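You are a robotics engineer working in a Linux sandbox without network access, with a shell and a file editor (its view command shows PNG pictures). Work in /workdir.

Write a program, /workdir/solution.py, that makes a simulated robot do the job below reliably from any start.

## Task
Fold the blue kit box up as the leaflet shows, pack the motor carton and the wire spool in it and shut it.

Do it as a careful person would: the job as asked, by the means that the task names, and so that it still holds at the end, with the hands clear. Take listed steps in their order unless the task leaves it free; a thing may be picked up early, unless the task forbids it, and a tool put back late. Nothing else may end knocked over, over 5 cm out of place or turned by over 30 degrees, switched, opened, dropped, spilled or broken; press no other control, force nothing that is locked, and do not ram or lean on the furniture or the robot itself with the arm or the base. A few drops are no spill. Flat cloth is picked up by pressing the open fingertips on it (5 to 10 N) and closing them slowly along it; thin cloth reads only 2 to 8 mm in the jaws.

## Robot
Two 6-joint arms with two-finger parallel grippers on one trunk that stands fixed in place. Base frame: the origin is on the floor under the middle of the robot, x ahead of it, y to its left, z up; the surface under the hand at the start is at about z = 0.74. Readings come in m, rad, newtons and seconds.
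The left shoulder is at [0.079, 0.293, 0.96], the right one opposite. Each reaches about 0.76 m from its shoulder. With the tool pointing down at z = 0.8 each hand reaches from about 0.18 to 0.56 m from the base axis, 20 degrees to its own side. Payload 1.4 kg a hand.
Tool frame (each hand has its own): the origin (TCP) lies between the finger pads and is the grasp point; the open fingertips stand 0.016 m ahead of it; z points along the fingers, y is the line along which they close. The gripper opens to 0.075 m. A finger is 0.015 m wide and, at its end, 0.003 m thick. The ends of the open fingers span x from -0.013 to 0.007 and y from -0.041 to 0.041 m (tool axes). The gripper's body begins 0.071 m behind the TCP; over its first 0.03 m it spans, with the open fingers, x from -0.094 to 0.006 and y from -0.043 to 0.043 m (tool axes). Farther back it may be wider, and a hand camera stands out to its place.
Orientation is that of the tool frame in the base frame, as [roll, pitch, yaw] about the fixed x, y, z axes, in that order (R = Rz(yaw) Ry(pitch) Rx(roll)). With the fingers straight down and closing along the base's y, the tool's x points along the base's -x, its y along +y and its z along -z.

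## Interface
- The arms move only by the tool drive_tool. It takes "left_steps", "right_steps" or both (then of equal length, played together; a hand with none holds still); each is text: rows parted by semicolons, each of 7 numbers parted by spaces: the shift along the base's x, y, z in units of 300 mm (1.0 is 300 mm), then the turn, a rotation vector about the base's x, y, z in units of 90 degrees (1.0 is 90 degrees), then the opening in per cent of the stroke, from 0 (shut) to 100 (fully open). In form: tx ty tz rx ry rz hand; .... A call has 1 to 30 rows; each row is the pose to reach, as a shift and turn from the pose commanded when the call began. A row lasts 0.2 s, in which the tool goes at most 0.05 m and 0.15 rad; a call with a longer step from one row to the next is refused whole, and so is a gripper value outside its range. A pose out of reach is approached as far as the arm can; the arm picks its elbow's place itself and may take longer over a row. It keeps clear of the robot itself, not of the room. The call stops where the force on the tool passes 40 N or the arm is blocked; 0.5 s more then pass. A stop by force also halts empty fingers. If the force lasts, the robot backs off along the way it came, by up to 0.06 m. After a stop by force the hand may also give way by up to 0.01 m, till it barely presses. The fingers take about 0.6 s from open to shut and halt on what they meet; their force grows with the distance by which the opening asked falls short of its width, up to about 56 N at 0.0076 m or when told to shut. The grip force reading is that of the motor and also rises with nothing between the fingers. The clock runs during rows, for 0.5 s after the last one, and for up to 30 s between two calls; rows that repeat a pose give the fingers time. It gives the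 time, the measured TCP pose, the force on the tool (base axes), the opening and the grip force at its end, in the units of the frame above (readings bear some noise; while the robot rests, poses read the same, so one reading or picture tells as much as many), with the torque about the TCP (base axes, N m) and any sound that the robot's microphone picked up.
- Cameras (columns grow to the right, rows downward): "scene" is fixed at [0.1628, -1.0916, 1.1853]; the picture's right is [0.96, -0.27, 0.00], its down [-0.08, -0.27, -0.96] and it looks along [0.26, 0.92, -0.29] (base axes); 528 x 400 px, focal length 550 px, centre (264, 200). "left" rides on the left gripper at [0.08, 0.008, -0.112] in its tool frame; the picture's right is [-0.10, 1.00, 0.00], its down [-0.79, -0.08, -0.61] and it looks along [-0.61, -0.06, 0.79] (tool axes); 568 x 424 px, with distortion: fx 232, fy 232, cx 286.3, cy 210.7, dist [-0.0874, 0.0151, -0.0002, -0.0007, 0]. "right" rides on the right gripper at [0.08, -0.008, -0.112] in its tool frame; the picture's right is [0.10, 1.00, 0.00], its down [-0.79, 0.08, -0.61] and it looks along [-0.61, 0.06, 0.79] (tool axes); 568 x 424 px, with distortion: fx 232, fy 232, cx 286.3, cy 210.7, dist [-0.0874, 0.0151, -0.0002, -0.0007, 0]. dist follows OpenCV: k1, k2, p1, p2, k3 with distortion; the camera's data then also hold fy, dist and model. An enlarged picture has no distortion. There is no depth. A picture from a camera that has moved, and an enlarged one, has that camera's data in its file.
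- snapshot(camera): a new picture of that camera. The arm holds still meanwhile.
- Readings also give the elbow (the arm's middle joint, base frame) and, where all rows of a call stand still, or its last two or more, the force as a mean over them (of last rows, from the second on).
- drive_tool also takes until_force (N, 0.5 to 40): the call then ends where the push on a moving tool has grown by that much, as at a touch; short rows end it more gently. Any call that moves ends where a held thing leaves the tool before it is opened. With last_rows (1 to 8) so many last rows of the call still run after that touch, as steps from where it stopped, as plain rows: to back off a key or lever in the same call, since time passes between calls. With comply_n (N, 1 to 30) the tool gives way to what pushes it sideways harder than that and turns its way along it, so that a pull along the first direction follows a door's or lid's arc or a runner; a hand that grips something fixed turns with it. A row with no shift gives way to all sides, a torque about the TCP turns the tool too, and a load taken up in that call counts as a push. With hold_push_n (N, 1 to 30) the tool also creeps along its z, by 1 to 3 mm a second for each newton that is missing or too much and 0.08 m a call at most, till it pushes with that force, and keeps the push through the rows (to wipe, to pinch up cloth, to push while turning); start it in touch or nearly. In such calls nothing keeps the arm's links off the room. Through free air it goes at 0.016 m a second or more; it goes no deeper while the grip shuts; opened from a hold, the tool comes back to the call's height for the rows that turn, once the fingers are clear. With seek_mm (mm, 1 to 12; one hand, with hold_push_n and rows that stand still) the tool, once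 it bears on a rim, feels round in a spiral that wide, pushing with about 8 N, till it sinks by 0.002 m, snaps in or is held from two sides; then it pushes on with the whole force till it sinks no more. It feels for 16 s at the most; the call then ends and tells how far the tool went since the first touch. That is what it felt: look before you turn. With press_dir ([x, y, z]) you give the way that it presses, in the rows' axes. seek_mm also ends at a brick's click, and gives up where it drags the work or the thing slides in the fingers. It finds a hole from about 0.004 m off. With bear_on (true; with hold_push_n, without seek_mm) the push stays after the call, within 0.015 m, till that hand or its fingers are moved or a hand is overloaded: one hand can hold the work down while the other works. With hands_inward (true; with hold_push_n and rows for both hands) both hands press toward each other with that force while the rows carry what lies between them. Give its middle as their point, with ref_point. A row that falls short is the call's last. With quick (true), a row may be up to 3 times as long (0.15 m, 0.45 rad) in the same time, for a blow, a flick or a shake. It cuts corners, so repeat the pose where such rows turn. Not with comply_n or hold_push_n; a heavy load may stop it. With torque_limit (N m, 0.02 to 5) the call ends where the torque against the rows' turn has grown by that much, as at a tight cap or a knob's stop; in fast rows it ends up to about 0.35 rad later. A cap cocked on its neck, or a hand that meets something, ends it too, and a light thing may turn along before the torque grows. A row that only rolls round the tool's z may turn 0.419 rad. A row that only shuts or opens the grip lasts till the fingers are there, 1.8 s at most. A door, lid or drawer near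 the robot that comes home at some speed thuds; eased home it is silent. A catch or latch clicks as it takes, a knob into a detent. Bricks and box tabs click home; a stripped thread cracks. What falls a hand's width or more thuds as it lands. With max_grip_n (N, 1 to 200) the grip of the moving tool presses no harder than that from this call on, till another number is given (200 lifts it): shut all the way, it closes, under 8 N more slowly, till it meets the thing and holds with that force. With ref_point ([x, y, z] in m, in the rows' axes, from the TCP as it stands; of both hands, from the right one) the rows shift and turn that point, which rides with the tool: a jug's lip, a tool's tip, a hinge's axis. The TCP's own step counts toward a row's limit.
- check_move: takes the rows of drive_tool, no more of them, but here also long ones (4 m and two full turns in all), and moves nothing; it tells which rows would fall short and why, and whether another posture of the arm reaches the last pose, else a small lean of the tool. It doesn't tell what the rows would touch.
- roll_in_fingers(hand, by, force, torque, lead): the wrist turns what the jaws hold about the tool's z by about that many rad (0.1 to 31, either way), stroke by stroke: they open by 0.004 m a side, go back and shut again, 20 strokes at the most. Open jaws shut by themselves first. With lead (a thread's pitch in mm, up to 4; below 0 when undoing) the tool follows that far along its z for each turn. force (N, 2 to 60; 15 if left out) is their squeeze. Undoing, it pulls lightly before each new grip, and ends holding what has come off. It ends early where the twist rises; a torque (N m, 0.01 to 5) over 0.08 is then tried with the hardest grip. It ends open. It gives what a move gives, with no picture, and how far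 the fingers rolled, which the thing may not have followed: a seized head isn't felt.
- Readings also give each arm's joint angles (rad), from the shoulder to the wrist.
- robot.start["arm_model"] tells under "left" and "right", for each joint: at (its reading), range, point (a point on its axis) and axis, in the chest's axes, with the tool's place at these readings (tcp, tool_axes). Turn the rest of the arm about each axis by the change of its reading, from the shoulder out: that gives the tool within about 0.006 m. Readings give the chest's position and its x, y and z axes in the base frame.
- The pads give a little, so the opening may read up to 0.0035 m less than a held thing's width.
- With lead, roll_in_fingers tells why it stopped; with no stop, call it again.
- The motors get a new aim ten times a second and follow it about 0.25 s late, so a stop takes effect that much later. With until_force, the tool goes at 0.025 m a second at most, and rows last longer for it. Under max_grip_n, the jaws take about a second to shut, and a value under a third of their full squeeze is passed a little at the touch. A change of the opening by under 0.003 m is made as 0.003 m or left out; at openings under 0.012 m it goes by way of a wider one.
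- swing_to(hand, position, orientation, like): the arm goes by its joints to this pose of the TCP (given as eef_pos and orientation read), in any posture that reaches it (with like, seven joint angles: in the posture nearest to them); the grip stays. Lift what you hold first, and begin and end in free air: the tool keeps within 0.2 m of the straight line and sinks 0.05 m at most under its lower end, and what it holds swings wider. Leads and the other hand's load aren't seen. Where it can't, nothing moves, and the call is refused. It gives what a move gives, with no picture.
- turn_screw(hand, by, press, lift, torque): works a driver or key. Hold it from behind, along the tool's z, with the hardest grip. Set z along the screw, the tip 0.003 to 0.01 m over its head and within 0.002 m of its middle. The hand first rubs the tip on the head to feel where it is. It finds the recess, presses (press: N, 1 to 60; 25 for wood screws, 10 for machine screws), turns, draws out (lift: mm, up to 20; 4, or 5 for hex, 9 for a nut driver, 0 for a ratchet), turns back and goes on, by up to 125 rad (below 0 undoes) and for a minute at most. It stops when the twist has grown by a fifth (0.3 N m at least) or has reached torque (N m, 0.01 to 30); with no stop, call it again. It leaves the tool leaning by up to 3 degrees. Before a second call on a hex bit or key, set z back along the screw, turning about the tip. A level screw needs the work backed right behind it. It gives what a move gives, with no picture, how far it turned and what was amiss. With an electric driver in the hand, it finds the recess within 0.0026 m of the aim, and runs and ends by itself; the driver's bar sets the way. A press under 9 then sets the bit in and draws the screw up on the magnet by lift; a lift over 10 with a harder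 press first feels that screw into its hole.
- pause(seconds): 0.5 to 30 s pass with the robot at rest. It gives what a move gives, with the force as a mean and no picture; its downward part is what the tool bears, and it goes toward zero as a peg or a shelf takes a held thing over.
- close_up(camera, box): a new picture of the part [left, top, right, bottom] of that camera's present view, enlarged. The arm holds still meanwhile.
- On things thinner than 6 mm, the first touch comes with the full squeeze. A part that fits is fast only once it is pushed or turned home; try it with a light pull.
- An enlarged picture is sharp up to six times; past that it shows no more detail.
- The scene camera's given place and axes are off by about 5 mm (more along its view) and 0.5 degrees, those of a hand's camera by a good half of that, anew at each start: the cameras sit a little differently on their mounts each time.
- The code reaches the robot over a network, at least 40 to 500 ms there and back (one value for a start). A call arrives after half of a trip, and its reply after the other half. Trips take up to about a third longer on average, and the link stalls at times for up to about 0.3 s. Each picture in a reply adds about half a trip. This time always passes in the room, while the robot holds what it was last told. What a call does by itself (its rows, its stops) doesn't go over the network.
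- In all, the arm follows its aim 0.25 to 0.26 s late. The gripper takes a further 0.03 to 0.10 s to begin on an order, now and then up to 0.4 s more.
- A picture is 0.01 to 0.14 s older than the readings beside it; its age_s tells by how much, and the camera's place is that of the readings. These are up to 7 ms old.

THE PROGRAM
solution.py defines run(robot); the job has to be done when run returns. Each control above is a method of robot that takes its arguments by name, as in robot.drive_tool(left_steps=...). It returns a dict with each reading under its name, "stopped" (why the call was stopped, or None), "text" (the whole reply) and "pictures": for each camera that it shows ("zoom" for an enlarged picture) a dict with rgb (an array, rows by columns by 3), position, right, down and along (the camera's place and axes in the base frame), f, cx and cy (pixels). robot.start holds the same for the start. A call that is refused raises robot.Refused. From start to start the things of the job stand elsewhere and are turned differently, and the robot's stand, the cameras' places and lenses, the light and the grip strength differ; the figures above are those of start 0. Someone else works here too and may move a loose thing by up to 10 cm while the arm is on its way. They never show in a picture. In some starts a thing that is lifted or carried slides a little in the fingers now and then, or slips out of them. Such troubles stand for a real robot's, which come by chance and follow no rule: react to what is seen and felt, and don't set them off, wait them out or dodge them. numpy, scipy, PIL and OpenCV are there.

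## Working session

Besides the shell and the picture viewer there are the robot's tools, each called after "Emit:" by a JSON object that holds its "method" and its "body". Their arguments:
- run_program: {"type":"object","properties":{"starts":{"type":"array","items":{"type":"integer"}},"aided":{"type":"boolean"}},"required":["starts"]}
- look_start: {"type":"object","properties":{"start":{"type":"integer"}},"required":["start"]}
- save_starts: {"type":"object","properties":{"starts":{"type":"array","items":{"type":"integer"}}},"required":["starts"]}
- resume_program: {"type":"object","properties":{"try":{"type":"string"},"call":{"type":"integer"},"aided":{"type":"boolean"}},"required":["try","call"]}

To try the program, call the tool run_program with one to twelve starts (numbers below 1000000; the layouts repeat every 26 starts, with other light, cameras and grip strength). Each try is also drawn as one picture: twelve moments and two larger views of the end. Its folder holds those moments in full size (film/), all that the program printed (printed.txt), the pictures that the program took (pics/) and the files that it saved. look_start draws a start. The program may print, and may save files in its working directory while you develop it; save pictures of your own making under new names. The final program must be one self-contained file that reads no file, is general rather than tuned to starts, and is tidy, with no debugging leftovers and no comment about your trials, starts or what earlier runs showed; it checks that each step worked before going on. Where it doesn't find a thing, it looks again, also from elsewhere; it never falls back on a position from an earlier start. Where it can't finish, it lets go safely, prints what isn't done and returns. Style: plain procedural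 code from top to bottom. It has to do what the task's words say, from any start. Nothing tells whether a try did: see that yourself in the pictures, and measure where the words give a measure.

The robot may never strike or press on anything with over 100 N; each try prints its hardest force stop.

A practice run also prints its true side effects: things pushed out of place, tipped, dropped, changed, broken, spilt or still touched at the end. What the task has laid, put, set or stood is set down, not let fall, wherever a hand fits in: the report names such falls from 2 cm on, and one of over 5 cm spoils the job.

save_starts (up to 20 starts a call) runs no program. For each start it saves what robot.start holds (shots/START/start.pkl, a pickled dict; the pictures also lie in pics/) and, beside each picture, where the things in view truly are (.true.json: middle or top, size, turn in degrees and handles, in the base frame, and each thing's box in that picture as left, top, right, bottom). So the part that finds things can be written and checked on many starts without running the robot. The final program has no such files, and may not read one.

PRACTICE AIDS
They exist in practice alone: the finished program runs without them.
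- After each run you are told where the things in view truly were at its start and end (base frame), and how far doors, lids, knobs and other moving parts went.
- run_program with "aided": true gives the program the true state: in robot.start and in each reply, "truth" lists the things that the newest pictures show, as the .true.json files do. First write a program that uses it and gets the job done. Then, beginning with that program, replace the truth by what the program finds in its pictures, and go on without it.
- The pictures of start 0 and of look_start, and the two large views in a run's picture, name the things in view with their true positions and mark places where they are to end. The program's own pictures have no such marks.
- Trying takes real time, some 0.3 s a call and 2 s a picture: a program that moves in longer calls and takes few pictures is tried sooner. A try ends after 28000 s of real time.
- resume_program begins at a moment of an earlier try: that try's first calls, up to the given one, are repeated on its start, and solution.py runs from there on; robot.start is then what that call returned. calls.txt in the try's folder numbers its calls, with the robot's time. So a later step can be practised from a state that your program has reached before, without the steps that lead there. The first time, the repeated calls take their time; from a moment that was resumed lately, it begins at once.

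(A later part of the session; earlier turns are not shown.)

```bash
cd /workdir; cat src/a_head.py src/b_arm.py
```

```text
"""Fold the blue kit box, pack the motor carton and the wire spool in it, and shut it.

Lengths are in millimetres and angles in degrees; joint angles are in radians.
Box axes: u points from the front wall to the lid, v to the left of that, z up from the table.
A pose is (fingertip position, tool axes, jaw gap), in box axes unless it is said to be in base axes.
Folded card springs back to about six tenths of its fold, so most creases are folded too far first.
"""
from types import SimpleNamespace

import cv2
import numpy as np
from scipy.spatial.transform import Rotation

LEFT, RIGHT = 1, -1
HAND = {LEFT: "left", RIGHT: "right"}
U, V, Z = np.eye(3)
TABLE = 740.0
CARD = 3.0
TIP = 16.0 * Z
STROKE = 75.0
JOINTS = [0, 1, 3, 4, 5, 6]

S = SimpleNamespace()  # all that is known about the robot and the work


# ---------------------------------------------------------------- geometry

def sin(degrees):
    return np.sin(np.radians(degrees))


def cos(degrees):
    return np.cos(np.radians(degrees))


def length(vector):
    return np.linalg.norm(vector, axis=-1)


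def wrap(degrees):
    return (degrees + 180) % 360 - 180


def from_rotvec(vector):
    return cv2.Rodrigues(np.array(vector, float))[0]


def to_rotvec(matrix):
    return Rotation.from_matrix(matrix).as_rotvec()


def turn(axis, degrees):
    return from_rotvec(axis * np.radians(degrees))


def tool_axes(along, wedge):
    """The fingers point along the first vector; their wide side, opposite the camera, faces the second."""
    z = along / length(along)
    x = z * (wedge @ z) - wedge
    x /= length(x)
    return np.column_stack([x, np.cross(z, x), z])


def upright(wedge, lean=0, towards=0):
    """Fingers down, wide side to the heading `wedge`, then tipped by `lean` to point to the heading `towards`."""
    return turn(turn(Z, towards) @ V, -lean) @ tool_axes(-Z, turn(Z, wedge) @ U)


def shifted(pose, shift=(0, 0, 0), gap=None):
    return np.add(pose[0], shift), pose[1], pose[2] if gap is None else gap


def backed(pose, distance):
    return shifted(pose, -distance * pose[1][:, 2])


def swung(pose, rotation, pivot=(0, 0, 0)):
    return pivot + rotation @ np.subtract(pose[0], pivot), rotation @ pose[1], pose[2]


def box_frame(place=None):
    x, y, heading = S.state[-3:] if place is None else place
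    return turn(Z, heading), np.array([x, y, TABLE])


def to_base(pose, place=None):
    rotation, origin = box_frame(place)
    return origin + rotation @ pose[0], rotation @ pose[1], pose[2]


def to_box(pose):
    rotation, origin = box_frame()
    return rotation.T @ (pose[0] - origin), rotation.T @ pose[1], pose[2]


# ---------------------------------------------------------------- the blank

def make_panels():
    """Every panel with its parent, a point on its crease, the direction away from that, and its flat outline."""
    def mirrored(points):
        return [(u, -v) for u, v in points[::-1]]

    middle = {
        "base": (None, 0, 1, [(76.5, 86.5), (-76.5, 86.5)]),
        "front": ("base", -76.5, -1, [(-76.5, 88), (-120, 88)]),
        "top": ("front", -120, -1, [(-120, 84), (-126.3, 84)]),
        "inner": ("top", -126.3, -1, [(-126.3, 83.7), (-168, 81)]),
        "back": ("base", 76.5, 1, [(120, 86.5), (76.5, 86.5)]),
        "lid": ("back", 120, 1, [(263, 83), (120, 83)]),
        "flap": ("lid", 263, 1, [(297.5, 65.5), (263, 77.2)]),
    }
    outlines = {
        "side": [(73.5, 86.5), (73.5, 129.9), (-73.5, 129.9), (-73.5, 86.5)],
        "front ear": [(-73.5, 90.1), (-73.5, 127.9), (-110, 127.9), (-129.6, 117.8), (-129.6, 90.1)],
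        "back ear": [(123.7, 90.1), (123.7, 117.8), (104, 127.9), (73.5, 127.9), (73.5, 90.1)],
        "wing": [(255.5, 83), (242.6, 117), (164.5, 117), (152, 111), (141, 104), (133, 97.5), (128, 90.5), (126, 83)],
    }
    rows = [(name, parent, u * U, way * U, half + mirrored(half)) for name, (parent, u, way, half) in middle.items()]
    for side, word in HAND.items():
        creases = {"side": ("base", 86.5 * side * V, side * V), "front ear": (word + " side", -73.5 * U, -U),
                   "back ear": (word + " side", 73.5 * U, U), "wing": ("lid", 83 * side * V, side * V)}
        for name, points in outlines.items():
            rows.append((f"{word} {name}", *creases[name], points if side == LEFT else mirrored(points)))
    panels = {}
    for name, parent, point, away, outline in rows:
        outline = np.array(outline, float)
        edges = np.roll(outline, -1, 0) - outline
        normals = np.c_[edges[:, 1], -edges[:, 0]] / length(edges)[:, None]
        panels[name] = SimpleNamespace(
            parent=parent, point=point, away=away, axis=np.cross(away, Z), outline=outline, normals=normals,
            offsets=(normals * outline).sum(1), chain=[name] + panels[parent].chain if parent else [])
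    return panels


PANELS = make_panels()
SLOTS = [np.array([(-72.8, b), (-67.8, b), (-67.8, a), (-72.8, a)]) for a, b in ((29.3, 66.2), (-66.2, -29.3))]


def make_rim_samples():
    """Points along the rims of both faces of every panel: panel number, face, u, v and the rim's direction."""
    samples = []
    for number, (name, panel) in enumerate(PANELS.items()):
        for loop in [panel.outline] + (SLOTS if name == "base" else []):
            for a, b in zip(loop, np.roll(loop, -1, 0)):
                span = length(b - a)
                count = max(1, int((span - 2) / (4 if span > 50 else 2.4)))
                for i in range(count):
                    u, v = a + (b - a) / span * (1 + (span - 2) * (i + 0.5) / count)
                    on_tab = u < -167.5 and 27 < abs(v) < 68
                    samples += [] if on_tab else [[number, face, u, v, *(b - a) / span] for face in (1, -1)]
    return np.array(samples)


def make_face_samples():
    """Points spread over the panels: panel number, u and v."""
    grid = np.mgrid[-165:300:14, -126:127:12].reshape(2, -1).T
    return np.vstack([np.insert(grid[(grid @ panel.normals.T < panel.offsets - 1).all(1)], 0, number, 1)
                      for number, panel in enumerate(PANELS.values())])


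RIM_SAMPLES = make_rim_samples()
FACE_SAMPLES = make_face_samples()


def fold(angles):
    """The rotation and shift that take every panel from the flat blank to its place in box axes."""
    places = {"base": (np.eye(3), CARD / 2 * Z)}
    for name, panel in list(PANELS.items())[1:]:
        rotation, shift = places[panel.parent]
        bend = turn(panel.axis, angles[name])
        places[name] = rotation @ bend, shift + rotation @ (panel.point - bend @ panel.point)
    return places


def folded_points(angles, numbers, flat):
    """Flat points of the numbered panels in box axes, with the rotations of their panels."""
    rotations, shifts = (np.array(part)[numbers] for part in zip(*fold(angles).values()))
    return np.einsum("nij,nj->ni", rotations, flat) + shifts, rotations


def on_panel(name, angle, along, radius, toward, slant, gap=0, flip=False, others=None):
    """The pose that pinches a panel, folded by `angle`, at `radius` from its crease and `along` that crease.

    At slant 0 the fingers come over the free edge; at slant 90 they lie along the crease and point `toward`.
    """
    panel = PANELS[name]
    rotation, shift = fold({**S.angles, **(others or {}), name: angle})[name]
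    point = panel.point + radius * panel.away + along * np.abs(toward)
    fingers = toward * sin(slant) - panel.away * cos(slant)
    wedge = toward * cos(slant) + panel.away * sin(slant)
    return rotation @ point + shift, rotation @ tool_axes(fingers, -wedge if flip else wedge), gap


# ---------------------------------------------------------------- the arms

# Errors of one arm: joint zeros (6), camera shift and turn (6), base shift and turn (6), sag of four joints (4).
ERROR_MEAN = np.r_[np.zeros(15), np.radians([0, -0.8, 0]), 0.001, 0.0005, 0.010, 0.014]
ERROR_SPREAD = np.r_[np.radians([0.8, 0.8, 1.0, 1.7, 1.7, 2.6]), 2.3, 2.3, 2.6, np.radians([0.3, 0.25, 0.2]),
                     7, 3, 2, np.radians([0.35, 0.4, 0.2]), 0.0004, 0.002, 0.004, 0.005]
ERRORS = {LEFT: slice(0, 22), RIGHT: slice(22, 44)}
BACKLASH = 0.0017


def reading(hand, name):
    return np.array(S.reply[f"{HAND[hand]}_{name}"])


def joints(hand):
    return reading(hand, "joint angles")[JOINTS]


def jaw_gap(hand):
    return 1000 * float(reading(hand, "finger_gap"))


def read_pose(hand):
    return 1000 * reading(hand, "eef_pos"), Rotation.from_euler("xyz", reading(hand, "orientation")).as_matrix()


def camera_frame(picture):
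    axes = np.column_stack([picture["right"], picture["down"], picture["along"]])
    return Rotation.from_matrix(axes).as_matrix(), 1000 * np.array(picture["position"])


def begin(robot):
    """Set up the knowledge from the robot's first reply."""
    S.robot, S.reply, S.arm = robot, robot.start, {}
    chest, chest_axes = np.array(S.reply["chest position"]), np.array(S.reply["chest axes"]).T
    for hand, word in HAND.items():
        model = S.reply["arm_model"][word]
        position, axes = read_pose(hand)
        camera_axes, camera = camera_frame(S.reply["pictures"][word])
        joint_axes = np.array(model["axis"])[JOINTS] @ chest_axes.T
        S.arm[hand] = SimpleNamespace(
            at=np.array(model["at"])[JOINTS], limits=np.array(model["range"])[JOINTS].T,
            points=1000 * (np.array(model["point"])[JOINTS] @ chest_axes.T + chest),
            axes=joint_axes / length(joint_axes)[:, None], tcp=position, tool=axes,
            camera=axes.T @ (camera - position), camera_axes=axes.T @ camera_axes,
            command=(position, axes, STROKE), bias=np.zeros(3), play=0.0)
    S.state = np.r_[ERROR_MEAN, ERROR_MEAN, 420, 0, 0]
    S.covariance = np.diag(np.r_[ERROR_SPREAD, ERROR_SPREAD, 0, 0, 0] ** 2)
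    S.angles = {name: 0.0 for name in PANELS}
    S.items, S.clicks = {}, 0


def forward(hand, q):
    """The TCP, the tool axes, and the points and axes of the joints for these joint angles."""
    arm = S.arm[hand]
    rotation, shift, points, axes = np.eye(3), np.zeros(3), [], []
    for point, axis, change in zip(arm.points, arm.axes, q - arm.at):
        points.append(rotation @ point + shift)
        axes.append(rotation @ axis)
        rotation = rotation @ from_rotvec(axis * change)
        shift = points[-1] - rotation @ point
    return rotation @ arm.tcp + shift, rotation @ arm.tool, np.array(points), np.array(axes)


def inverse(hand, position, axes, q=None):
    """Joint angles for a TCP pose, and how far they stay from their limits (negative: out of reach)."""
    arm = S.arm[hand]
    if q is None:
        out = position - arm.points[0]
        heading = np.arctan2(out[1], out[0])
        roll = np.radians(wrap(np.degrees(np.arctan2(-axes[1, 0], -axes[0, 0]) - heading)))
        q = np.array([-heading, 0.6, 1.5, 0.8, 1.57, np.clip(roll, -1.8, 1.8)])
    for _ in range(40):
        now, now_axes, points, joint_axes = forward(hand, q)
        error = np.r_[position - now, 200 * to_rotvec(axes @ now_axes.T)]
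        if length(error) < 0.05:
            return q, np.min([q - arm.limits[0], arm.limits[1] - q])
        jacobian = np.vstack([np.cross(joint_axes, now - points).T, 200 * joint_axes.T])
        change = jacobian.T @ np.linalg.solve(jacobian @ jacobian.T + 10 * np.eye(6), error)
        q = np.clip(q + change * min(1, 0.4 / np.abs(change).max()), *arm.limits)
    return q, -length(error) / 100


def reach_margin(hand, base_pose):
    return inverse(hand, base_pose[0] - base_pose[1] @ TIP, base_pose[1])[1]


def pose_error(hand, q, errors):
    """The shift and the turn that lead from the tool's read pose to its true one."""
    arm = S.arm[hand]
    position, axes, points, joint_axes = forward(hand, q)
    centres = np.array([points[1:3].mean(0), points[2:4].mean(0), points[4], points[5] + 40 * axes[:, 2]])
    weights = np.outer([0.0118, 0.0098, 0.0059, 0.0069], -Z)
    load = [joint_axes[j] @ np.cross(centres[j - 1:] - points[j], weights[j - 1:]).sum(0) for j in range(1, 5)]
    bent, bent_axes = forward(hand, q + errors[:6] + np.r_[arm.play, errors[18:] * load, 0])[:2]
    tilt = from_rotvec(errors[15:18])
    return tilt @ (bent - arm.points[0]) + arm.points[0] + errors[12:15] - position, tilt @ bent_axes @ axes.T


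def fingertip(hand):
    """The true pose of a hand."""
    position, axes = read_pose(hand)
    shift, rotation = pose_error(hand, joints(hand), S.state[ERRORS[hand]])
    return to_box((position + shift + rotation @ axes @ TIP, rotation @ axes, jaw_gap(hand)))


def motor_pose(hand, pose, q=None):
    """The TCP pose to command so that the hand truly takes this pose, and the joint angles there."""
    tip, axes, gap = to_base(pose)
    shift, rotation = np.zeros(3), np.eye(3)
    for _ in range(2):
        q = inverse(hand, tip - axes @ TIP - shift, rotation.T @ axes, q)[0]
        shift, rotation = pose_error(hand, q, S.state[ERRORS[hand]])
    return (tip - axes @ TIP - shift, rotation.T @ axes, gap), q


def make_rows(start, targets, step):
    rows = []
    for position, axes, gap in targets:
        rotvec = to_rotvec(axes @ start[1].T)
        count = int(max(length(position - start[0]) / step, length(rotvec) / 0.135)) + 1
        rows += [(start[0] + (position - start[0]) * t, from_rotvec(rotvec * t) @ start[1],
                  start[2] + (gap - start[2]) * t) for t in np.arange(1, count + 1) / count]
        start = rows[-1]
    return rows


def row_text(start, row):
    numbers = np.r_[(row[0] - start[0]) / 300, to_rotvec(row[1] @ start[1].T) / (np.pi / 2),
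                    np.clip(100 * row[2] / STROKE, 0, 100)]
    return " ".join(f"{number:.5f}" for number in numbers)


def drive(targets, step=30, dwell=0, **options):
    """Run hands through TCP poses, given as {hand: [pose, ...]}; False if the motion was cut short."""
    rows = {hand: make_rows(S.arm[hand].command, poses, step) for hand, poses in targets.items()}
    count = max(len(part) for part in rows.values()) + round(dwell / 0.2)
    for first in range(0, count, 30):
        before = {hand: (arm.command, joints(hand)[0]) for hand, arm in S.arm.items()}
        steps = {}
        for hand, part in rows.items():
            chunk = [part[min(i, len(part) - 1)] for i in range(first, min(first + 30, count))]
            steps[HAND[hand] + "_steps"] = ";".join(row_text(S.arm[hand].command, row) for row in chunk)
            S.arm[hand].command = chunk[-1]
        S.reply = S.robot.drive_tool(**steps, **options)
        S.clicks += sum(line.count("click") for line in S.reply["text"].splitlines() if line.startswith("heard"))
        complete = True
        for hand, arm in S.arm.items():
            arm.play = np.clip(arm.play - joints(hand)[0] + before[hand][1], -BACKLASH, BACKLASH)
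            short = f"{HAND[hand]} hand out of reach" in S.reply["text"]
            if S.reply["stopped"] or short and length(read_pose(hand)[0] - arm.command[0]) > 10:
                arm.command, complete = (*read_pose(hand), arm.command[2]), False
        if not complete:
            # A stop takes the push off both hands, so a hand that holds the work down has to press again.
            idle = {hand: [before[hand][0]] for hand in HAND if hand not in rows}
            if S.reply["stopped"] and idle:
                drive({**idle, **{hand: [S.arm[hand].command] for hand in rows}})
            return False
    return True


def move_together(paths, **options):
    targets = {}
    for hand, poses in paths.items():
        q, targets[hand] = joints(hand), []
        for pose in poses:
            target, q = motor_pose(hand, pose, q)
            targets[hand].append(shifted(target, S.arm[hand].bias))
    return drive(targets, **options)


def move(hand, *poses, **options):
    return move_together({hand: poses}, **options)


def correct(hand, pose, axes=(1, 1, 1), gain=0.9, limit=20):
    """Lead the hand's commands by what it trails behind this pose; gives the error that was found."""
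    arm = S.arm[hand]
    error = (pose[0] - fingertip(hand)[0]) * axes
    arm.bias = arm.bias + gain * box_frame()[0] @ error
    arm.bias *= limit / max(limit, length(arm.bias))
    return length(error)


def relax(hand):
    S.arm[hand].bias = np.zeros(3)


def settle(hand, pose, within=2.0, axes=(1, 1, 1), limit=20, **options):
    """Move to a pose and correct for the soft joints until the hand is there."""
    for _ in range(4):
        move(hand, pose, **options)
        if length((pose[0] - fingertip(hand)[0]) * axes) < within:
            return True
        correct(hand, pose, axes, limit=limit)
    return False


def travel(hand, pose, **options):
    """Go through free air by the joints, so that the wrist turns the way it can."""
    arm = S.arm[hand]
    relax(hand)
    target, goal = motor_pose(hand, pose)
    start, height = joints(hand), read_pose(hand)[0][2]
    way = []
    for t in np.linspace(0, 1, int(np.abs(goal - start).max() / 0.35) + 2)[1:-1]:
        position, axes = forward(hand, start + (goal - start) * t)[:2]
        way.append(([*position[:2], height + (target[0][2] - height) * t], axes, pose[2]))
    if not drive({hand: [shifted(row) for row in way] + [target]}, step=40, **options):
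        return False
    # More lag than friction explains means that the record of the commanded pose has drifted.
    position, axes = read_pose(hand)
    lag, twist = position - arm.command[0], to_rotvec(axes @ arm.command[1].T)
    arm.command = (arm.command[0] + lag * max(0, 1 - 9 / (length(lag) + 1e-9)),
                   from_rotvec(twist * max(0, 1 - 0.025 / (length(twist) + 1e-9))) @ arm.command[1], pose[2])
    return True


def set_jaws(hand, gap, dwell=0.6, **options):
    return drive({hand: [shifted(S.arm[hand].command, gap=gap)]}, dwell=dwell, **options)


def wait(hand, seconds):
    drive({hand: [S.arm[hand].command]}, dwell=seconds)


def park(hand):
    if length(read_pose(hand)[0] - [330, 300 * hand, 905]) > 25:
        travel(hand, to_box((np.array([330, 300 * hand, 890]), upright(0), 0)))


def press(hand, point, axes, depth):
    """Bear on a point with the shut fingertips; the soft arm turns each millimetre of depth into half a newton."""
    pose = (np.array(point, float), axes, 0)
    travel(hand, shifted(pose, 75 * Z))
    move(hand, shifted(pose, 9 * Z))
    for share in (0.25, 0.6, 1):
        correct(hand, pose, (1, 1, 0), 1.1)
        move(hand, shifted(pose, -share * depth * Z), step=12)


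def rise(hand, height=85):
    """Take the load off a hand, then lift it straight up."""
    relax(hand)
    pose = shifted(fingertip(hand), gap=S.arm[hand].command[2])
    move(hand, shifted(pose, 4 * Z), shifted(pose, max(10, height - pose[0][2]) * Z), step=20)
```

```bash
cd /workdir; cat src/c_see.py
```

```text
# ---------------------------------------------------------------- seeing

def project(picture, points):
    """Pixels of points given in the camera's axes."""
    x, y = (points[..., i] / np.maximum(points[..., 2], 1) for i in range(2))
    k1, k2, p1, p2 = picture["dist"][:4]
    square = np.minimum(x * x + y * y, 4)
    radial = 1 + k1 * square + k2 * square * square
    x, y = (x * radial + 2 * p1 * x * y + p2 * (square + 2 * x * x),
            y * radial + 2 * p2 * x * y + p1 * (square + 2 * y * y))
    return np.stack([picture["cx"] + picture["f"] * x, picture["cy"] + picture["f"] * y], -1) - 0.5


def rays(picture, pixels):
    flat = (np.asarray(pixels, float) + 0.5 - [picture["cx"], picture["cy"]]) / picture["f"]
    flat = cv2.undistortPointsIter(flat.reshape(-1, 1, 2), np.eye(3), np.array(picture["dist"], float),
                                   None, None, (cv2.TERM_CRITERIA_COUNT, 12, 0))
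    return np.insert(flat.reshape(-1, 2), 2, 1, 1)


def sample(image, pixels, outside=0):
    pixels = pixels.astype("f4")
    return cv2.remap(image, pixels[..., 0], pixels[..., 1], cv2.INTER_LINEAR, borderValue=outside)


def hand_hulls(gap):
    """Convex pieces of a gripper in tool axes, each given by sections of (z, least x, most x, least y, most y)."""
    pieces = [[(z, -95, 9, -45, 45) for z in (-58, -85)], [(z, -75, -14, -30, 30) for z in (-80, -200)]]
    for side in (1, -1):
        inner = side * gap / 2
        finger = [(z, x, 7, inner, inner + side * thick) for z, x, thick in
                  ((17, -8, 3), (-10, -34, 7), (-45, -70, 24), (-66, -95, 25))]
        pieces += [finger[i:i + 2] for i in range(3)]
    return [np.array([(x, y, z) for z, *span in piece for x in span[:2] for y in span[2:]]) for piece in pieces]


def camera_pose(hand, picture, errors):
    """The true axes and place of the camera that took a picture, in base axes."""
    arm = S.arm[hand]
    axes, place = camera_frame(picture)
    tool = axes @ arm.camera_axes.T
    shift, rotation = pose_error(hand, joints(hand), errors)
    mounted = rotation @ tool @ from_rotvec(errors[9:12])
    return (mounted @ arm.camera_axes,
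            place - tool @ arm.camera + shift + rotation @ tool @ errors[6:9] + mounted @ arm.camera)


def take_picture(hand):
    """A picture with its measures of blue and the mask of what the two grippers hide."""
    picture = dict(S.robot.snapshot(camera=HAND[hand])["pictures"][HAND[hand]])
    rgb = picture["rgb"].astype("f4")
    blue = rgb @ np.float32([-0.25, -0.75, 1])
    picture["blue"] = cv2.GaussianBlur(blue, (0, 0), 0.6)
    picture["share"] = cv2.GaussianBlur(blue, (0, 0), 0.8) / (cv2.GaussianBlur(rgb[..., 2], (0, 0), 0.8) + 12)
    picture["hidden"] = hidden = np.zeros(blue.shape, "f4")
    axes, place = camera_pose(hand, picture, S.state[ERRORS[hand]])
    for other in HAND:
        tip, tool, gap = to_base(fingertip(other))
        for hull in hand_hulls(gap):
            points = (hull[:, None] + (hull - hull[:, None]) * np.linspace(0, 1, 5)[:, None, None, None]).reshape(-1, 3)
            points = ((points - TIP) @ tool.T + tip - place) @ axes
            points = points[(points[:, 2] > 10) & (length(points[:, :2]) < 2 * points[:, 2])]
            if len(points) > 2:
                outline = cv2.convexHull(np.round(project(picture, points)).astype(np.int32))
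                cv2.fillPoly(hidden, [outline], 1)
                cv2.polylines(hidden, [outline], True, 1, 8)
    return picture


def box_in_camera(hand, picture, state):
    axes, place = camera_pose(hand, picture, state[ERRORS[hand]])
    rotation, origin = box_frame(state[-3:])
    return axes.T @ rotation, axes.T @ (origin - place)


def cast(angles, origin, directions):
    """The panel that each ray meets first, and whether it meets one of its printed faces."""
    nearest, number = np.full(len(directions), np.inf), np.full(len(directions), -1)
    on_face = np.zeros(len(directions), bool)
    for i, (panel, (rotation, shift)) in enumerate(zip(PANELS.values(), fold(angles).values())):
        start, way = rotation.T @ (origin - shift), directions @ rotation
        normals = np.vstack([Z, -Z, np.insert(panel.normals, 2, 0, 1)])
        slope = way @ normals.T + 1e-12
        depth = (np.r_[CARD / 2, CARD / 2, panel.offsets] - normals @ start) / slope
        entries = np.where(slope < 0, depth, -np.inf)
        entry = entries.max(1)
        hit = (entry > 0) & (entry < np.minimum(nearest, np.where(slope > 0, depth, np.inf).min(1)))
        face = entries.argmax(1) < 2
        for slot in [] if panel.parent else SLOTS:
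            spot = (start + way * entry[:, None])[:, :2]
            face &= ~((spot > slot.min(0)) & (spot < slot.max(0))).all(1)
        nearest[hit], number[hit], on_face[hit] = entry[hit], i, face[hit]
    return number, on_face


def visible_rims(picture, rotation, shift, angles, chosen=slice(None)):
    """Rim points where blue should meet something else: their place, pixel, outward direction and panel."""
    samples = RIM_SAMPLES[chosen]
    numbers, faces = samples[:, 0].astype(int), samples[:, 1:2]
    points, axes = folded_points(angles, numbers, np.c_[samples[:, 2:4], faces * CARD / 2])
    eye, seen = -rotation.T @ shift, points @ rotation.T + shift
    pixels = project(picture, seen)
    facing = ((eye - points) * axes[:, :, 2] * faces).sum(1) > 0.12 * length(seen)
    keep = (facing & (length(seen[:, :2]) < 1.9 * seen[:, 2]) & (pixels > 3).all(1)
            & (pixels < np.array(picture["blue"].shape[::-1]) - 4).all(1))
    points, pixels, numbers, faces = points[keep], pixels[keep], numbers[keep], faces[keep]
    if not keep.any():
        return points, pixels, pixels, numbers
    rims = np.einsum("nij,nj->ni", axes[keep, :, :2], samples[keep, 4:])
    along = project(picture, (points + rims) @ rotation.T + shift) - pixels
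    outward = along[:, ::-1] * [-1, 1] * faces / (length(along)[:, None] + 1e-9)
    probes = np.vstack([pixels + distance * outward for distance in (-1.2, 0.6, 1.6)])
    met, on_face = (part.reshape(3, -1) for part in cast(angles, eye, rays(picture, probes) @ rotation))
    keep = (met[0] == numbers) & on_face[0] & ~on_face[1:].any(0) & (sample(picture["hidden"], pixels[None])[0] == 0)
    return points[keep], pixels[keep], outward[keep], numbers[keep]


def find_rims(picture, pixels, outward, reach):
    """How far outward from each pixel the blue really ends, and whether such an edge was found."""
    steps = np.arange(-reach - 2, reach + 2.1, 0.5)
    lines = pixels[:, None] + steps[:, None] * outward[:, None]
    blue, share = sample(picture["blue"], lines), sample(picture["share"], lines)
    hidden = sample(picture["hidden"], lines, 1)
    drop, inside = blue[:, 2:-6] - blue[:, 6:-2], share[:, :-8]
    good = (inside > 0.2) & (np.minimum(share[:, 8:], share[:, 6:-2]) < 0.6 * inside) & (drop > 4)
    good &= (hidden[:, 8:] + hidden[:, :-8] == 0) & (drop >= np.roll(drop, 1, 1)) & (drop > np.roll(drop, -1, 1))
    score = good * np.minimum(drop / np.maximum(blue[:, :-8], 8), 0.7) / (1 + (steps[4:-4] / reach) ** 2)
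    row, best = np.arange(len(pixels)), score[:, 1:-1].argmax(1) + 1
    before, peak, after = (drop[row, best + i] for i in (-1, 0, 1))
    offset = 0.25 * (after - before) / np.maximum(2 * peak - before - after, 1e-3)
    return steps[4:-4][best] + np.clip(offset, -0.5, 0.5), score[row, best] > 0.1


def fit_box(picture, rotation, shift, angles, spread, free, reaches):
    """Fit the box's pose in the camera, and the angles of the `free` panels, to the rims in a picture.

    `spread` is the covariance of the pose beforehand; `free` gives the spread of each angle.
    """
    angles, change = dict(angles), np.zeros(6 + len(free))
    prior = np.diag(np.r_[np.zeros(6), 1 / np.radians(list(free.values())) ** 2])
    prior[:6, :6] = np.linalg.inv(spread)
    for reach in reaches:
        points, pixels, outward, numbers = visible_rims(picture, rotation, shift, angles)
        if len(points) < 20:
            return SimpleNamespace(count=0, quality=0)
        offsets, found = find_rims(picture, pixels, outward, reach)
        slope = np.stack([((project(picture, (points + axis) @ rotation.T + shift) - pixels) * outward).sum(1)
                          for axis in (U, V, Z)], 1)
        columns, places = [slope, np.cross(points, slope)], fold(angles)
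        for name in free:
            panel, (axes, origin) = PANELS[name], places[name]
            carried = np.array([name in other.chain for other in PANELS.values()])[numbers]
            motion = np.cross(axes @ panel.axis, points - axes @ panel.point - origin)
            columns.append((carried * (motion * slope).sum(1))[:, None])
        jacobian, step = np.hstack(columns), np.zeros(len(change))
        for i in range(6):
            misfit = (offsets - jacobian @ step) / max(0.7, 0.5 * reach * 0.7 ** i)
            weights = found / ((1 + misfit ** 2) * max(1, reach / 3)) ** 2
            information = jacobian.T @ (jacobian * weights[:, None]) + prior
            step = np.linalg.solve(information, jacobian.T @ (weights * offsets) - prior @ change)
        rotation, shift, change = rotation @ from_rotvec(step[3:6]), shift + rotation @ step[:3], change + step
        angles.update({name: angles[name] + np.degrees(bend) for name, bend in zip(free, step[6:])})
    matched = found & (np.abs(offsets - jacobian @ step) < 1.2)
    return SimpleNamespace(rotation=rotation, shift=shift, angles=angles, change=change[:6], count=matched.sum(),
                           quality=matched.mean(), spread=np.linalg.inv(information)[:6, :6])


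def scan_angle(picture, fit, name):
    """The angle at which a panel, with all that hangs on it, matches the picture best."""
    chosen = np.array([name in panel.chain for panel in PANELS.values()])[RIM_SAMPLES[:, 0].astype(int)]
    tried, scores = np.arange(-6, 115, 3.0), []
    for angle in tried:
        _, pixels, outward, _ = visible_rims(picture, fit.rotation, fit.shift, {**fit.angles, name: angle}, chosen)
        found = find_rims(picture, pixels, outward, 3)[1] if len(pixels) else np.zeros(0)
        scores.append(np.sum(found - 0.4) - 0.03 * abs(angle - S.angles[name]))
    return tried[np.argmax(scores)]


def search_box(hand, picture, distance, angle):
    """The place within this distance and angle of the expected one at which the box covers the most blue."""
    points = folded_points(S.angles, FACE_SAMPLES[:, 0], np.insert(FACE_SAMPLES[:, 1:], 2, 0, 1))[0]
    axes, eye = camera_pose(hand, picture, S.state[ERRORS[hand]])
    blue = np.where(picture["hidden"] > 0, 0.4, picture["share"] > 0.2).astype("f4")
    best = S.state[-3:]
    for step, part in ((16, 3), (4, 1)):
        grid = np.mgrid[-distance:distance + 1:step, -distance:distance + 1:step, :1].reshape(3, -1).T
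        candidates = []
        for heading in best[2] + np.arange(-angle, angle + 0.1, step / 2.5):
            rotation, origin = box_frame([*best[:2], heading])
            seen = ((points[::part] @ rotation.T + origin - eye) @ axes + (grid @ axes)[:, None]).astype("f4")
            scores = sample(blue, project(picture, seen), 0.4).mean(1)
            candidates.append((scores.max(), *(origin + grid[scores.argmax()])[:2], heading))
        best, distance, angle = np.array(max(candidates)[1:]), 20, 8
    return best


def match_box(hand, picture, place, moved, unknown):
    """Fit the box to a picture, starting from a place; gives the fit and the filter's state after it."""
    state, covariance = np.r_[S.state[:-3], place], S.covariance.copy()
    covariance[-3:, -3:] += np.diag([moved, moved, moved / 2.5]) ** 2
    rotation, shift = box_in_camera(hand, picture, state)
    jacobian = np.zeros((6, len(state)))
    for i in np.r_[ERRORS[hand], -3:0]:
        moved_rotation, moved_shift = box_in_camera(hand, picture, state + 1e-4 * (np.arange(47) == i % 47))
        jacobian[:, i] = np.r_[rotation.T @ (moved_shift - shift), to_rotvec(rotation.T @ moved_rotation)] / 1e-4
    spread = jacobian @ covariance @ jacobian.T + np.diag([0.6, 0.6, 0.45, 0.0025, 0.0025, 0.0025]) ** 2
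    free = {name: 8 if abs(angle) > 3 else 2 for name, angle in list(S.angles.items())[1:]}
    fit = fit_box(picture, rotation, shift, S.angles, spread, free, (24, 16, 10, 6, 4, 3, 2))
    if fit.count and unknown:
        for name in unknown:
            fit.angles[name] = scan_angle(picture, fit, name)
        guess, change = fit.angles, fit.change
        fit = fit_box(picture, fit.rotation, fit.shift, guess, spread, free, (6, 4, 3, 2))
        fit.change = change + getattr(fit, "change", 0)
    if fit.count:
        gain = covariance @ jacobian.T @ np.linalg.inv(spread)
        fit.state, fit.covariance = state + gain @ fit.change, covariance - gain @ (spread - fit.spread) @ gain.T
        fit.surprise = fit.change @ np.linalg.solve(spread, fit.change)
    return fit


def trusted(fit):
    return fit.count > 60 and fit.quality > 0.5 and fit.surprise < 40


def look(hand, *unknown, moved=10, distance=130, angle=45):
    """Find the box in this hand's picture; that also refines the arm's errors and the panels' angles."""
    picture = take_picture(hand)
    fit = match_box(hand, picture, S.state[-3:], moved, unknown)
    if not trusted(fit):
        fit = match_box(hand, picture, search_box(hand, picture, distance, angle), 25, unknown)
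    if trusted(fit):
        S.state, S.covariance, S.angles = fit.state, fit.covariance, fit.angles
    return trusted(fit)
```

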